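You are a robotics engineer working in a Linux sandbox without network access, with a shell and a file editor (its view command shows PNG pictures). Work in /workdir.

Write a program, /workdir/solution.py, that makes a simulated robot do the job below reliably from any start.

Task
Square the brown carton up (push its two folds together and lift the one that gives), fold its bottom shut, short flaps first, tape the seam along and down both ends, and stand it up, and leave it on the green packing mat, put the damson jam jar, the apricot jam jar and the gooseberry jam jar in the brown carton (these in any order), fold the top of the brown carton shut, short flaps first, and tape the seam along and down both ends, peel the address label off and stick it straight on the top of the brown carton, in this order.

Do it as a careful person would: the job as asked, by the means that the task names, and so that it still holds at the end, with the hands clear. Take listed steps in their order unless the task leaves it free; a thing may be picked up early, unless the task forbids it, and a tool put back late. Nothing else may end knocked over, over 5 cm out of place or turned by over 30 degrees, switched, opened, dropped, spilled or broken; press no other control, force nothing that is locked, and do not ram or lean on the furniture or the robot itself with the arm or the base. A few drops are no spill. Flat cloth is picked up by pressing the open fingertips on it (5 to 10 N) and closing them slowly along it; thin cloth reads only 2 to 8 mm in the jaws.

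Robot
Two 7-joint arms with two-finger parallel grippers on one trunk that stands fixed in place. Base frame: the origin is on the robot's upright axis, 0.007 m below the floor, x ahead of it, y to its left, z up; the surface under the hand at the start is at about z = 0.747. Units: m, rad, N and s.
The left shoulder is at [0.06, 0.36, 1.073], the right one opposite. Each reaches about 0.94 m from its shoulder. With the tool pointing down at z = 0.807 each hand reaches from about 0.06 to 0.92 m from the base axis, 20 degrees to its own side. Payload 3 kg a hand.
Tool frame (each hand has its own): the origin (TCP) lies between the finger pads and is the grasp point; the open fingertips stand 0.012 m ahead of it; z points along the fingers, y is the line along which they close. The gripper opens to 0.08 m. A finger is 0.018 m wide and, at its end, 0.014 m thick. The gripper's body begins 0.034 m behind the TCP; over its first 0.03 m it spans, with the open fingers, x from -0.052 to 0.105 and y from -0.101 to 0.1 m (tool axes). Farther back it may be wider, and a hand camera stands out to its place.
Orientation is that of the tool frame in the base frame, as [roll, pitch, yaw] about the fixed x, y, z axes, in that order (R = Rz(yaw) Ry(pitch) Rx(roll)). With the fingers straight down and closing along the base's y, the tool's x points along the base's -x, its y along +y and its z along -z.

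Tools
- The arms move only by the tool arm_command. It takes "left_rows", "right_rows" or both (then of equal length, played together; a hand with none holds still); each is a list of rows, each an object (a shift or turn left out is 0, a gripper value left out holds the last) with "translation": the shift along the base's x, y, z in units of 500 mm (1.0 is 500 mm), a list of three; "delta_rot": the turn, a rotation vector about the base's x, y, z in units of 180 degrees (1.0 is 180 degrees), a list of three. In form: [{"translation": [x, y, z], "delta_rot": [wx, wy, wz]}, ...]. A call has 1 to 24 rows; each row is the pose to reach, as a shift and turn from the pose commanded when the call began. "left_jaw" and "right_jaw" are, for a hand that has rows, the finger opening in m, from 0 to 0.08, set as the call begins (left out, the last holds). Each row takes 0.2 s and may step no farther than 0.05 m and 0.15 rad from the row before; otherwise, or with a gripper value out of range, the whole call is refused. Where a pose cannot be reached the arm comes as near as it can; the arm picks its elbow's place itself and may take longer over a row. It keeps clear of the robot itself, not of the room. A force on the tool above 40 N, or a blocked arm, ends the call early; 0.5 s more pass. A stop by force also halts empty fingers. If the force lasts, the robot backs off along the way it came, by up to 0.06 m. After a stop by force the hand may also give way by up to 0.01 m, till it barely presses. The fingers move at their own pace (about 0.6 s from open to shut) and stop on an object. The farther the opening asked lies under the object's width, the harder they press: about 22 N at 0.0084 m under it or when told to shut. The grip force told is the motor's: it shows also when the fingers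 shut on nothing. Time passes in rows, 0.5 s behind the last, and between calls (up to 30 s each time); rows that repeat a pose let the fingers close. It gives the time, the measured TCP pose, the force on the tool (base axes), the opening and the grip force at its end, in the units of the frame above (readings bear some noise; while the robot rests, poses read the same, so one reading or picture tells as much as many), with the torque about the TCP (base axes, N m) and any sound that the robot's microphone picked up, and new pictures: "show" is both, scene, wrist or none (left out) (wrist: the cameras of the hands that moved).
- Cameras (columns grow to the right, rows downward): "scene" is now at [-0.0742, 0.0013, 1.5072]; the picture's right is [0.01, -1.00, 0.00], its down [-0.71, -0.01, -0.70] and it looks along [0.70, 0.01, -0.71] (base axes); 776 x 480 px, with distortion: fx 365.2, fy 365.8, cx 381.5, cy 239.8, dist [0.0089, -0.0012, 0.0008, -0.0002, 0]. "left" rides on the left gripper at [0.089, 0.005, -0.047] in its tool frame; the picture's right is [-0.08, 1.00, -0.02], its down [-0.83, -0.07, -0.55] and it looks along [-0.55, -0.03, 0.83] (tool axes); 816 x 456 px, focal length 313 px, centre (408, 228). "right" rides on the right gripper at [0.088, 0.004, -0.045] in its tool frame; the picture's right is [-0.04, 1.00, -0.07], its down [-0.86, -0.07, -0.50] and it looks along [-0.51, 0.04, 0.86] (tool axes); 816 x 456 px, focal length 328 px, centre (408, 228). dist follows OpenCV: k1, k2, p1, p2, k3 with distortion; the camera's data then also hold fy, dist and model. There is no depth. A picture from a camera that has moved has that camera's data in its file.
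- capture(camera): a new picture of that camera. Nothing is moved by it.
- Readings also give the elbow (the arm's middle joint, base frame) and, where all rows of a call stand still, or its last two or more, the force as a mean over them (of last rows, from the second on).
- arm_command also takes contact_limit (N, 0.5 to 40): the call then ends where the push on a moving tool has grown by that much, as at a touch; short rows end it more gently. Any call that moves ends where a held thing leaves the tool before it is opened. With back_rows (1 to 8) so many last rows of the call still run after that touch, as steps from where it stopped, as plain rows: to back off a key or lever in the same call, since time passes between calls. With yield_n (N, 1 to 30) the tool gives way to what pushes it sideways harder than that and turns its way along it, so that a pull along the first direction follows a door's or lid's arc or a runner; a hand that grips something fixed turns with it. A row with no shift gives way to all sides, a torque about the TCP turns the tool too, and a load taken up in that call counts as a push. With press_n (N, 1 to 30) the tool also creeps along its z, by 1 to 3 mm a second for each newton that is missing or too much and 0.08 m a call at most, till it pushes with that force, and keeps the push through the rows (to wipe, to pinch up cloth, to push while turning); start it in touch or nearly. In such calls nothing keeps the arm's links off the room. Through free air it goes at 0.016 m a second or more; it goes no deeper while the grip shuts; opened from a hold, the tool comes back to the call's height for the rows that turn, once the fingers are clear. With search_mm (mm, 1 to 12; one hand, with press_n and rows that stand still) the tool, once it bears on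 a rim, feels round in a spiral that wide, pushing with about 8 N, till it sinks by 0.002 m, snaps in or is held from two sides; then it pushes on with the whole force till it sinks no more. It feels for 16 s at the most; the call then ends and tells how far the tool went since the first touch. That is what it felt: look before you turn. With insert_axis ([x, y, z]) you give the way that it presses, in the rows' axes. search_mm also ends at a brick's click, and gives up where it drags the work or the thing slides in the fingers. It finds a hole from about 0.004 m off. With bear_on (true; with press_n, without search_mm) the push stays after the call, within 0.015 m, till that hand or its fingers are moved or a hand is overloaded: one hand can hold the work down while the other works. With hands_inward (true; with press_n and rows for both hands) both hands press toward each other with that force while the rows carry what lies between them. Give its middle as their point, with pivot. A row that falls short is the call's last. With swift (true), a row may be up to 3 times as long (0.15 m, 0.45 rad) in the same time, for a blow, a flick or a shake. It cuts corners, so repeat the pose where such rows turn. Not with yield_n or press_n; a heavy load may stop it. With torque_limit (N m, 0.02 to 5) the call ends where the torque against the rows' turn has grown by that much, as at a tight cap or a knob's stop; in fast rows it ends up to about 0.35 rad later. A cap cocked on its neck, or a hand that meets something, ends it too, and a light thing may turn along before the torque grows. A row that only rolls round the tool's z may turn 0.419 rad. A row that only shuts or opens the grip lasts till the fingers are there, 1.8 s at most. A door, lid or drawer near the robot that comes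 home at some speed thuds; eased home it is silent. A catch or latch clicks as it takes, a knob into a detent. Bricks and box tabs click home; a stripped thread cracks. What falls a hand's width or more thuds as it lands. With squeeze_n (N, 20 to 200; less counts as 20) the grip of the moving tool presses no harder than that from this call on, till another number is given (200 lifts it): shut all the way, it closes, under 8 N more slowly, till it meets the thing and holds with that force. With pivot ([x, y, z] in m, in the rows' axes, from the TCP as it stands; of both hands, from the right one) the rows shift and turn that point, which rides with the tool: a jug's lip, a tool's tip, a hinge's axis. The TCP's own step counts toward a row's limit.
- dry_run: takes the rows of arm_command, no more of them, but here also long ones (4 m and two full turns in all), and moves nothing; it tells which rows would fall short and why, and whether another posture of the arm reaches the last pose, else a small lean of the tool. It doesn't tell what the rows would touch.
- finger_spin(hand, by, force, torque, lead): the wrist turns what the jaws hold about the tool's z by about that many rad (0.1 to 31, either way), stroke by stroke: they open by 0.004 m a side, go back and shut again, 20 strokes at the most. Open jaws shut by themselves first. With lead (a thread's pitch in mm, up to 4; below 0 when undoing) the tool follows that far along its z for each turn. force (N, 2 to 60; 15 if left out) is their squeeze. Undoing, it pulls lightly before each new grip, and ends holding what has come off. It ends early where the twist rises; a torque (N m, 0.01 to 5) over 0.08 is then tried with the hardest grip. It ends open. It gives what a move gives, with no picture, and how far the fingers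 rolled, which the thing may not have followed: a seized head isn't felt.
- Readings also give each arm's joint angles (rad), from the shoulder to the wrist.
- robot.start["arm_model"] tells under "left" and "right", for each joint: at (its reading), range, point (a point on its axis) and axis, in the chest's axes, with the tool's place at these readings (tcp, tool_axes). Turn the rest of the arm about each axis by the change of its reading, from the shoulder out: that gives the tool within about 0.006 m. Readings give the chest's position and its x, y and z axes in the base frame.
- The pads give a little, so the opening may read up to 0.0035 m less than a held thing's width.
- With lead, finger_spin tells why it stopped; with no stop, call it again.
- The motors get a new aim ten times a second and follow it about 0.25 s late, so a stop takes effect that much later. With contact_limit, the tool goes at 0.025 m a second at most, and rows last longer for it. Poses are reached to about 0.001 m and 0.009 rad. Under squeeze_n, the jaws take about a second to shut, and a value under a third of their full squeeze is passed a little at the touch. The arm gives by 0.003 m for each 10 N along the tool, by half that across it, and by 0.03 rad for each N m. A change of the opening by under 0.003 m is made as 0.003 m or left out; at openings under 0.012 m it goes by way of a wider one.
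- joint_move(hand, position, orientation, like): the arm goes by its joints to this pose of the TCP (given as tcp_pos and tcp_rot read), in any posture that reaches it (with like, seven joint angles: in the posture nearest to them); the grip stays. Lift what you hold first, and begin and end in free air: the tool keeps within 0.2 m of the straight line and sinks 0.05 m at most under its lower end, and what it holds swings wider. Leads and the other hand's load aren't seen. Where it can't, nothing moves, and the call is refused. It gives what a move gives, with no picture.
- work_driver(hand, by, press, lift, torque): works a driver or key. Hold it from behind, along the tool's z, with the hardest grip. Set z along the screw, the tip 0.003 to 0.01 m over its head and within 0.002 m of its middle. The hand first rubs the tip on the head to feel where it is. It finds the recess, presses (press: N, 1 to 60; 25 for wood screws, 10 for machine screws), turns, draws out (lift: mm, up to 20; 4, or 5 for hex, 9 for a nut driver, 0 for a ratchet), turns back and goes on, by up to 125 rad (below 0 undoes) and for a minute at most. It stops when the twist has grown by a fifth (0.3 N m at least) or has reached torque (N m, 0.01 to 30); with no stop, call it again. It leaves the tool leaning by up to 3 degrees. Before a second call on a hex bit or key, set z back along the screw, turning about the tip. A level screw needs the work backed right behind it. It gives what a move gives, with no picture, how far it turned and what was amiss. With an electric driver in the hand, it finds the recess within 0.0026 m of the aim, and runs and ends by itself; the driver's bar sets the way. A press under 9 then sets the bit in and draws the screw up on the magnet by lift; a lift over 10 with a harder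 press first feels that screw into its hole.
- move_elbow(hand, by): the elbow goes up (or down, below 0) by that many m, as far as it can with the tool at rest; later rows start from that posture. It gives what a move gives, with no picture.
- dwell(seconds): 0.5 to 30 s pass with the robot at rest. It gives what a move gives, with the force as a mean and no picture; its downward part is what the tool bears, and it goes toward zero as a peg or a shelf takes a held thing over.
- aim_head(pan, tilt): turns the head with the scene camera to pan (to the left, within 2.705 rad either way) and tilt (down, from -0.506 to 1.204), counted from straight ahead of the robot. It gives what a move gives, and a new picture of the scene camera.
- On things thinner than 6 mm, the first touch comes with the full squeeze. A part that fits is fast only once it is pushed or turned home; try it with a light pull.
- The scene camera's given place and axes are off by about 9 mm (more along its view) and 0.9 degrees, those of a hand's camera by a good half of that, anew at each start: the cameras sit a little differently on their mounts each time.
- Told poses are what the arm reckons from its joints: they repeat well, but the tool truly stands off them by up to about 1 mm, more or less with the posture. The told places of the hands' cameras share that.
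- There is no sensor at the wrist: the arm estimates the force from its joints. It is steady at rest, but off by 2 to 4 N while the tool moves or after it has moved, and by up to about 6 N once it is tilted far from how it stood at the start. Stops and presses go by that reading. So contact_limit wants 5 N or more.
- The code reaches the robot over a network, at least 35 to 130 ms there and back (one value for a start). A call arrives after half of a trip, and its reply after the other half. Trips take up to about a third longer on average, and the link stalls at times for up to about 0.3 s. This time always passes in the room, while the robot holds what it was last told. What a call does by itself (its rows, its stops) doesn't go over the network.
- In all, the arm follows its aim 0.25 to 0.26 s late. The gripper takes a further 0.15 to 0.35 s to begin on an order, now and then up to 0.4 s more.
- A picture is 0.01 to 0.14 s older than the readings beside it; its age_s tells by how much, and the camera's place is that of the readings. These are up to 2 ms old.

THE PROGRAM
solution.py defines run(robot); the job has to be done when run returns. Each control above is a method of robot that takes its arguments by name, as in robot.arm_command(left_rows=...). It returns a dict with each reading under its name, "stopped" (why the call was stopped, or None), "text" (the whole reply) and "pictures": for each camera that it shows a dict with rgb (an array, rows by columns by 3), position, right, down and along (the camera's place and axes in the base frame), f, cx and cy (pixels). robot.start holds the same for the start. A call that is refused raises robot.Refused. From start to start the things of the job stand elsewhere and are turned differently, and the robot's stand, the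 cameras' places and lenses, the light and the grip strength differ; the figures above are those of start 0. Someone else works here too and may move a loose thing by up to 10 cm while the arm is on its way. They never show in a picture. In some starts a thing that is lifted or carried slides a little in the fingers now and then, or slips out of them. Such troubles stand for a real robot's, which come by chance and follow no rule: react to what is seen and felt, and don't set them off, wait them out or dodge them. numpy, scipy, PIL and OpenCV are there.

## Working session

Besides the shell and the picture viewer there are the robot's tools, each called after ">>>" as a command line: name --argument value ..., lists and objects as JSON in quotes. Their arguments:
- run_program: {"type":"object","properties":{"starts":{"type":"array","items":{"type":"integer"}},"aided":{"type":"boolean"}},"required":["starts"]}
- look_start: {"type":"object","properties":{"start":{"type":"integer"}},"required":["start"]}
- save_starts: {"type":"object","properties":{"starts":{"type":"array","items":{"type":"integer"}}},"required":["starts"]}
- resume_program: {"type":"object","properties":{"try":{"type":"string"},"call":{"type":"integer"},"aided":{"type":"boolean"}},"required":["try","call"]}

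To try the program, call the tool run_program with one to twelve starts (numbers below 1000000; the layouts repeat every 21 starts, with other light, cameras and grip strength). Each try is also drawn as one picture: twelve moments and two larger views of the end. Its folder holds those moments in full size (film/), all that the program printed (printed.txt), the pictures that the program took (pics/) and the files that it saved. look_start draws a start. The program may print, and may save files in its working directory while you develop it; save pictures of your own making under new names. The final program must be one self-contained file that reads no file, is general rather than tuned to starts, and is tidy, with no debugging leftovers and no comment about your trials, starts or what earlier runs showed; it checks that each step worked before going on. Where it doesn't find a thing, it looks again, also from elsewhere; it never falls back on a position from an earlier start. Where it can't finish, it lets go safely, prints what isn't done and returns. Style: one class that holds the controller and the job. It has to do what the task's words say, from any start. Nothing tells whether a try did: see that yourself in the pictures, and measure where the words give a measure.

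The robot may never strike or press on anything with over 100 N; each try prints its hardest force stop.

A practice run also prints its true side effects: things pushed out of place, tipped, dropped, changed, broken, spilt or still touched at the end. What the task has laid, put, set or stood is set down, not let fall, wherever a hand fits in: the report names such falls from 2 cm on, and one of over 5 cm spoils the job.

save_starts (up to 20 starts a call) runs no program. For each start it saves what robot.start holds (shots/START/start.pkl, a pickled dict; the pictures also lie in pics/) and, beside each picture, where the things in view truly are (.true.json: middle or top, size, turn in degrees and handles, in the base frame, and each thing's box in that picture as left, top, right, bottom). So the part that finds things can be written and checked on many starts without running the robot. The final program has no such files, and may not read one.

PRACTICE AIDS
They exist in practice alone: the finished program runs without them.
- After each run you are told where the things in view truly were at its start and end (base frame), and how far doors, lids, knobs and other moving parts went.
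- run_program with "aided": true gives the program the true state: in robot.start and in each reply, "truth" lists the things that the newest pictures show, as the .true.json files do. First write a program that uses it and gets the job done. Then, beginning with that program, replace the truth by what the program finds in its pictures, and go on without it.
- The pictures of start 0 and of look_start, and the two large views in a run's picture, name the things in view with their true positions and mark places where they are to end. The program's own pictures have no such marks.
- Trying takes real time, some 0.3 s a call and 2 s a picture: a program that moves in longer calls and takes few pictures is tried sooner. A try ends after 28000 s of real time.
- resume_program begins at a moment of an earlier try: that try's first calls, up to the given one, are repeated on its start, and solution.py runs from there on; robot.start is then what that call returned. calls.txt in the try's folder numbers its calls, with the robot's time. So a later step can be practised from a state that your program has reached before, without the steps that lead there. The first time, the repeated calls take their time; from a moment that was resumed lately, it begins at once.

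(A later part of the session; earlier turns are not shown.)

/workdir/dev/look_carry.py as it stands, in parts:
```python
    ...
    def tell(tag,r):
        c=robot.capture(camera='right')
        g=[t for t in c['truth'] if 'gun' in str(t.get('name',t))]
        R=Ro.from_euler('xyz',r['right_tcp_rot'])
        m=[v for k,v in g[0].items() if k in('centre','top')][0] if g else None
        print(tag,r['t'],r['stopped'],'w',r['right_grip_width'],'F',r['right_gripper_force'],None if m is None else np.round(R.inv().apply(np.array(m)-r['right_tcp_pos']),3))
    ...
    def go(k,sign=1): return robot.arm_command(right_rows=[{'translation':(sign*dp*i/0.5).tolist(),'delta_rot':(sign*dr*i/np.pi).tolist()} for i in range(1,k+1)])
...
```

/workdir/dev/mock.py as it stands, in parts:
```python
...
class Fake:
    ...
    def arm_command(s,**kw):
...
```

>>> resume_program --try "079_start143" --call 209 --aided true

```text
start 143: the program ran to its end; ended at 338 s after 5 calls; force stops 0; side effects: none; picture: runs/083_start143/film.png
truly, at the start (base frame, m): brown carton middle [0.703, -0.059, 0.732], turned -95.0 degrees; green packing mat top [0.72, -0.108, 0.73], turned -95.0 degrees; damson jam jar middle [0.56, -0.369, 0.761], turned -117.0 degrees; brown carton inside top [0.661, -0.056, 0.804], turned -95.0 degrees; apricot jam jar middle [0.702, -0.331, 0.761], turned -91.0 degrees; gooseberry jam jar middle [0.897, -0.232, 0.761], turned 55.0 degrees; address label middle [0.61, 0.184, 0.805], turned -93.0 degrees; label feeder middle [0.65, 0.182, 0.768], turned -93.0 degrees; brown carton back bottom flap middle [0.609, -0.192, 0.741], turned to 0.0 degrees (shut 90.0, open 0.0); brown carton left bottom flap middle [0.626, -0.023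, 0.738], turned to 0.0 degrees (shut 90.0, open 0.0); brown carton back wall middle [0.692, -0.199, 0.741], turned to 178.0 degrees (shut 90.0, open 0.0); brown carton front bottom flap middle [0.62, -0.052, 0.732], turned to 0.0 degrees (shut 90.0, open 0.0); brown carton left wall middle [0.706, -0.029, 0.738], turned to 2.0 degrees (shut 90.0, open 0.0); brown carton back top flap middle [0.776, -0.205, 0.741], turned to 0.0 degrees (shut 90.0, open 0.0); brown carton left top flap middle [0.786, -0.036, 0.738], turned to 0.0 degrees (shut 90.0, open 0.0)
truly, at the end (base frame, m): brown carton middle [0.673, -0.027, 0.849], turned -178.0 degrees; green packing mat top [0.72, -0.108, 0.73], turned -95.0 degrees; damson jam jar middle [0.517, -0.708, 0.761], turned -117.0 degrees; brown carton inside top [0.676, -0.098, 0.891], turned -178.0 degrees; apricot jam jar middle [0.598, -0.714, 0.761], turned -92.0 degrees; gooseberry jam jar middle [0.673, -0.722, 0.761], turned 55.0 degrees; address label middle [0.61, 0.184, 0.805], turned -93.0 degrees; brown carton front bottom flap middle [0.674, -0.055, 0.919], turned to 53.1 degrees (shut 90.0, open 0.0); brown carton back bottom flap middle [0.676, -0.142, 0.919], turned to 53.1 degrees (shut 90.0, open 0.0); brown carton back wall middle [0.677, -0.17, 0.849], turned to 90.7 degrees (shut 90.0, open 0.0); brown carton right bottom flap middle [0.609, -0.101, 0.893], turned to 89.9 degrees (shut 90.0, open 0.0); label feeder middle [0.65, 0.182, 0.768], turned -93.0 degrees; brown carton left bottom flap middle [0.741, -0.096, 0.891], turned to 93.6 degrees (shut 90.0, open 0.0); brown carton back top flap middle [0.676, -0.17, 0.765], turned to 0.9 degrees (shut 90.0, open 0.0); brown carton left wall middle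 [0.777, -0.095, 0.849], turned to 89.3 degrees (shut 90.0, open 0.0); brown carton right wall middle [0.573, -0.102, 0.849], turned to 89.3 degrees (shut 90.0, open 0.0)
truly, parts that move: brown carton back bottom flap turns from 90 (shut) to 0 (open) degrees: 0 at the start, -0.2 to 90.5 on the way, 53.1 at the end; brown carton left bottom flap turns from 90 (shut) to 0 (open) degrees: 0 at the start, 0 to 155 on the way, 93.6 at the end; brown carton back wall turns from 90 (shut) to 0 (open) degrees: 178 at the start, 45 to 178 on the way, 90.7 at the end; brown carton front bottom flap turns from 90 (shut) to 0 (open) degrees: 0 at the start, 0 to 90.6 on the way, 53.1 at the end; brown carton left wall turns from 90 (shut) to 0 (open) degrees: 2 at the start, 2 to 135 on the way, 89.3 at the end; brown carton back top flap turns from 90 (shut) to 0 (open) degrees: 0 at the start, 0 to 0.9 on the way, 0.9 at the end; brown carton left top flap turns from 90 (shut) to 0 (open) degrees: 0 at the start, 0 to 0 on the way, 0 at the end; brown carton front top flap turns from 90 (shut) to 0 (open) degrees: 0 at the start, 0 to 1.4 on the way, 0.4 at the end
rows so far 9.1 p0 [ 0.7977 -0.4308  0.9091]
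start 334.8 None w 0.022 F 20.9 [-0.034  0.017  0.011]
step0 336.4 None w 0.022 F 21.6 [-0.033  0.018  0.012]
step1 337.8 stopped in row 4 (right hand): the held thing left the tool; the commanded pose is now the measured one w 0.0 F 16.2 [-0.062  0.08   0.337]
```

```bash
cd /workdir; cp dev/final_076.py solution.py
```

```text
(no output)
```

```bash
cd /workdir; python3 - <<'EOF'
s=open('dev/look_carry.py').read()
s=s[:s.index("    def go(")]+'''    def go(k,a,b): return robot.arm_command(right_rows=[{'translation':(a*dp*i/0.5).tolist(),'delta_rot':(b*dr*i/np.pi).tolist()} for i in range(1,k+1)])
    for tag,k,a,b in [('turn',4,0,1)]*3+[('turn back',12,0,-1)]+[('shift',2,1,0)]*7:
        r=go(k,a,b); tell(tag,r)
        if r['stopped']: return
'''
open('solution.py','w').write(s)
EOF
```

```text
(no output)
```

>>> resume_program --try "079_start143" --call 209 --aided true

```text
start 143: the program ran to its end; ended at 351 s after 23 calls; force stops 0; side effects: jam gun is still touched; picture: runs/084_start143/film.png
truly, at the start (base frame, m): brown carton middle [0.703, -0.059, 0.732], turned -95.0 degrees; green packing mat top [0.72, -0.108, 0.73], turned -95.0 degrees; damson jam jar middle [0.56, -0.369, 0.761], turned -117.0 degrees; brown carton inside top [0.661, -0.056, 0.804], turned -95.0 degrees; apricot jam jar middle [0.702, -0.331, 0.761], turned -91.0 degrees; gooseberry jam jar middle [0.897, -0.232, 0.761], turned 55.0 degrees; address label middle [0.61, 0.184, 0.805], turned -93.0 degrees; label feeder middle [0.65, 0.182, 0.768], turned -93.0 degrees; brown carton back bottom flap middle [0.609, -0.192, 0.741], turned to 0.0 degrees (shut 90.0, open 0.0); brown carton left bottom flap middle [0.626, -0.023, 0.738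], turned to 0.0 degrees (shut 90.0, open 0.0); brown carton back wall middle [0.692, -0.199, 0.741], turned to 178.0 degrees (shut 90.0, open 0.0); brown carton front bottom flap middle [0.62, -0.052, 0.732], turned to 0.0 degrees (shut 90.0, open 0.0); brown carton left wall middle [0.706, -0.029, 0.738], turned to 2.0 degrees (shut 90.0, open 0.0); brown carton back top flap middle [0.776, -0.205, 0.741], turned to 0.0 degrees (shut 90.0, open 0.0); brown carton left top flap middle [0.786, -0.036, 0.738], turned to 0.0 degrees (shut 90.0, open 0.0)
truly, at the end (base frame, m): brown carton middle [0.673, -0.027, 0.849], turned -178.0 degrees; damson jam jar middle [0.517, -0.708, 0.761], turned -117.0 degrees; brown carton inside top [0.676, -0.098, 0.891], turned -178.0 degrees; apricot jam jar middle [0.598, -0.714, 0.761], turned -92.0 degrees; gooseberry jam jar middle [0.673, -0.722, 0.761], turned 55.0 degrees; address label middle [0.61, 0.184, 0.805], turned -93.0 degrees; red tape gun middle [0.705, -0.362, 1.08], turned -62.0 degrees; brown carton front bottom flap middle [0.674, -0.055, 0.919], turned to 53.1 degrees (shut 90.0, open 0.0); brown carton back bottom flap middle [0.676, -0.142, 0.919], turned to 53.1 degrees (shut 90.0, open 0.0); brown carton right bottom flap middle [0.609, -0.101, 0.893], turned to 89.9 degrees (shut 90.0, open 0.0); label feeder middle [0.65, 0.182, 0.768], turned -93.0 degrees; brown carton left bottom flap middle [0.741, -0.096, 0.891], turned to 93.6 degrees (shut 90.0, open 0.0); brown carton right wall middle [0.573, -0.102, 0.849], turned to 89.3 degrees (shut 90.0, open 0.0); brown carton left wall middle [0.777, -0.095, 0.849], turned to 89.3 degrees (shut 90.0, open 0.0); brown carton front top flap middle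 [0.673, -0.027, 0.765], turned to 0.4 degrees (shut 90.0, open 0.0); brown carton back top flap middle [0.676, -0.17, 0.765], turned to 0.9 degrees (shut 90.0, open 0.0)
truly, parts that move: brown carton back bottom flap turns from 90 (shut) to 0 (open) degrees: 0 at the start, 0 to 53.1 on the way, 53.1 at the end; brown carton left bottom flap turns from 90 (shut) to 0 (open) degrees: 0 at the start, 0 to 93.6 on the way, 93.6 at the end; brown carton back wall turns from 90 (shut) to 0 (open) degrees: 178 at the start, 178 to 178 on the way, 178 at the end; brown carton front bottom flap turns from 90 (shut) to 0 (open) degrees: 0 at the start, 0 to 53.1 on the way, 53.1 at the end; brown carton left wall turns from 90 (shut) to 0 (open) degrees: 2 at the start, 2 to 89.3 on the way, 89.3 at the end; brown carton back top flap turns from 90 (shut) to 0 (open) degrees: 0 at the start, 0 to 0.9 on the way, 0.9 at the end; brown carton left top flap turns from 90 (shut) to 0 (open) degrees: 0 at the start, 0 to 0 on the way, 0 at the end; brown carton right bottom flap turns from 90 (shut) to 0 (open) degrees: 89.9 at the start, 89.9 to 89.9 on the way, 89.9 at the end
rows so far 9.1 p0 [ 0.7977 -0.4308  0.9091]
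start 334.8 None w 0.022 F 20.9 [-0.034  0.017  0.011]
turn 336.2 None w 0.022 F 21.6 [-0.033  0.018  0.012]
turn 337.6 None w 0.022 F 20.7 [-0.034  0.017  0.012]
turn 339.0 None w 0.022 F 21.2 [-0.033  0.018  0.012]
turn back 342.0 None w 0.022 F 21.0 [-0.033  0.017  0.012]
shift 343.0 None w 0.022 F 21.4 [-0.035  0.017  0.012]
shift 344.1 None w 0.022 F 21.5 [-0.034  0.018  0.012]
shift 345.9 None w 0.022 F 21.3 [-0.034  0.017  0.012]
shift 346.9 None w 0.022 F 20.7 [-0.034  0.017  0.012]
shift 348.6 None w 0.022 F 20.6 [-0.034  0.017  0.012]
shift 349.6 None w 0.022 F 21.6 [-0.034  0.017  0.012]
shift 350.6 None w 0.022 F 20.4 [-0.034  0.017  0.012]
```

```bash
cd /workdir; cp dev/final_076.py solution.py
```

```text
(no output)
```

```bash
cd /workdir; python3 - <<'EOF'
s=open('dev/look_carry.py').read()
s=s[:s.index("    def go(")]+'''    def go(k,a,b): return robot.arm_command(right_rows=[{'translation':(a*dp*i/0.5).tolist(),'delta_rot':(b*dr*i/np.pi).tolist()} for i in range(1,k+1)])
    for tag,k,a,b in [('turn',4,0,1)]*3+[('turn back',12,0,-1)]+[('carry',16,1,1),('back',16,-1,-1)]*6:
        r=go(k,a,b); tell(tag,r)
        if r['stopped']: return
'''
open('solution.py','w').write(s)
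EOF
```

```text
(no output)
```

>>> resume_program --try "079_start143" --call 209 --aided true

```text
start 143: the program ran to its end; ended at 390 s after 33 calls; force stops 0; side effects: jam gun is still touched; picture: runs/085_start143/film.png
truly, at the start (base frame, m): brown carton middle [0.703, -0.059, 0.732], turned -95.0 degrees; green packing mat top [0.72, -0.108, 0.73], turned -95.0 degrees; damson jam jar middle [0.56, -0.369, 0.761], turned -117.0 degrees; brown carton inside top [0.661, -0.056, 0.804], turned -95.0 degrees; apricot jam jar middle [0.702, -0.331, 0.761], turned -91.0 degrees; gooseberry jam jar middle [0.897, -0.232, 0.761], turned 55.0 degrees; address label middle [0.61, 0.184, 0.805], turned -93.0 degrees; label feeder middle [0.65, 0.182, 0.768], turned -93.0 degrees; brown carton back bottom flap middle [0.609, -0.192, 0.741], turned to 0.0 degrees (shut 90.0, open 0.0); brown carton left bottom flap middle [0.626, -0.023, 0.738], turned to 0.0 degrees (shut 90.0, open 0.0); brown carton back wall middle [0.692, -0.199, 0.741], turned to 178.0 degrees (shut 90.0, open 0.0); brown carton front bottom flap middle [0.62, -0.052, 0.732], turned to 0.0 degrees (shut 90.0, open 0.0); brown carton left wall middle [0.706, -0.029, 0.738], turned to 2.0 degrees (shut 90.0, open 0.0); brown carton back top flap middle [0.776, -0.205, 0.741], turned to 0.0 degrees (shut 90.0, open 0.0); brown carton left top flap middle [0.786, -0.036, 0.738], turned to 0.0 degrees (shut 90.0, open 0.0)
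truly, at the end (base frame, m): brown carton middle [0.673, -0.027, 0.849], turned -178.0 degrees; damson jam jar middle [0.517, -0.708, 0.761], turned -117.0 degrees; brown carton inside top [0.676, -0.098, 0.891], turned -178.0 degrees; apricot jam jar middle [0.598, -0.714, 0.761], turned -92.0 degrees; gooseberry jam jar middle [0.673, -0.722, 0.761], turned 55.0 degrees; address label middle [0.61, 0.184, 0.805], turned -93.0 degrees; red tape gun middle [0.83, -0.453, 0.909], turned -63.0 degrees; brown carton front bottom flap middle [0.674, -0.055, 0.919], turned to 53.1 degrees (shut 90.0, open 0.0); brown carton right bottom flap middle [0.609, -0.101, 0.893], turned to 89.9 degrees (shut 90.0, open 0.0); label feeder middle [0.65, 0.182, 0.768], turned -93.0 degrees; brown carton left bottom flap middle [0.741, -0.096, 0.891], turned to 93.6 degrees (shut 90.0, open 0.0); brown carton back bottom flap middle [0.676, -0.142, 0.919], turned to 53.1 degrees (shut 90.0, open 0.0); brown carton right wall middle [0.573, -0.102, 0.849], turned to 89.3 degrees (shut 90.0, open 0.0); brown carton left wall middle [0.777, -0.095, 0.849], turned to 89.3 degrees (shut 90.0, open 0.0); brown carton front top flap middle [0.673, -0.027, 0.765], turned to 0.4 degrees (shut 90.0, open 0.0); brown carton left top flap middle [0.777, -0.095, 0.769], turned to 0.0 degrees (shut 90.0, open 0.0)
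truly, parts that move: brown carton back bottom flap turns from 90 (shut) to 0 (open) degrees: 0 at the start, 0 to 53.1 on the way, 53.1 at the end; brown carton left bottom flap turns from 90 (shut) to 0 (open) degrees: 0 at the start, 0 to 93.6 on the way, 93.6 at the end; brown carton back wall turns from 90 (shut) to 0 (open) degrees: 178 at the start, 90.7 to 178 on the way, 90.7 at the end; brown carton front bottom flap turns from 90 (shut) to 0 (open) degrees: 0 at the start, 0 to 53.1 on the way, 53.1 at the end; brown carton left wall turns from 90 (shut) to 0 (open) degrees: 2 at the start, 2 to 89.3 on the way, 89.3 at the end; brown carton back top flap turns from 90 (shut) to 0 (open) degrees: 0 at the start, 0 to 0.9 on the way, 0.9 at the end; brown carton left top flap turns from 90 (shut) to 0 (open) degrees: 0 at the start, 0 to 0 on the way, 0 at the end; brown carton right bottom flap turns from 90 (shut) to 0 (open) degrees: 89.9 at the start, 89.9 to 89.9 on the way, 89.9 at the end
rows so far 9.1 p0 [ 0.7977 -0.4308  0.9091]
start 334.8 None w 0.022 F 20.9 [-0.034  0.017  0.011]
turn 336.2 None w 0.022 F 21.6 [-0.033  0.018  0.012]
turn 337.6 None w 0.022 F 20.7 [-0.034  0.017  0.012]
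turn 339.7 None w 0.022 F 21.2 [-0.033  0.018  0.012]
turn back 342.7 None w 0.022 F 21.0 [-0.033  0.017  0.012]
carry 346.7 None w 0.022 F 21.4 [-0.033  0.017  0.012]
back 350.5 None w 0.022 F 21.5 [-0.034  0.017  0.012]
carry 354.4 None w 0.022 F 21.3 [-0.033  0.017  0.012]
back 358.2 None w 0.022 F 21.3 [-0.034  0.017  0.012]
carry 362.0 None w 0.022 F 21.0 [-0.034  0.017  0.012]
back 365.8 None w 0.022 F 21.0 [-0.034  0.017  0.012]
carry 369.6 None w 0.022 F 20.9 [-0.034  0.017  0.012]
back 373.5 None w 0.022 F 20.6 [-0.033  0.018  0.013]
carry 377.3 None w 0.022 F 21.1 [-0.033  0.017  0.013]
back 381.9 None w 0.022 F 21.4 [-0.033  0.017  0.013]
carry 386.4 None w 0.022 F 21.4 [-0.033  0.018  0.012]
back 390.2 None w 0.022 F 21.4 [-0.033  0.018  0.012]
```

```bash
cd /workdir; cp dev/final_076.py solution.py
```

```text
(no output)
```

```bash
cd /workdir; cp dev/final_076.py solution.py; md5sum solution.py dev/final_076.py; python3 -c "
import cv2,glob,numpy as np
f=[sorted(glob.glob(f'runs/{r}/pics/*right.png'))[-2] for r in ('080_start144','081_start160')]
cv2.imwrite('dev/pics/v_far.png',np.hstack([cv2.resize(cv2.imread(x)[150:456,220:600],None,fx=1.4,fy=1.4) for x in f]))"
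```

```text
43e566b2c05e0cb643f5a67662389d63  solution.py
43e566b2c05e0cb643f5a67662389d63  dev/final_076.py
```

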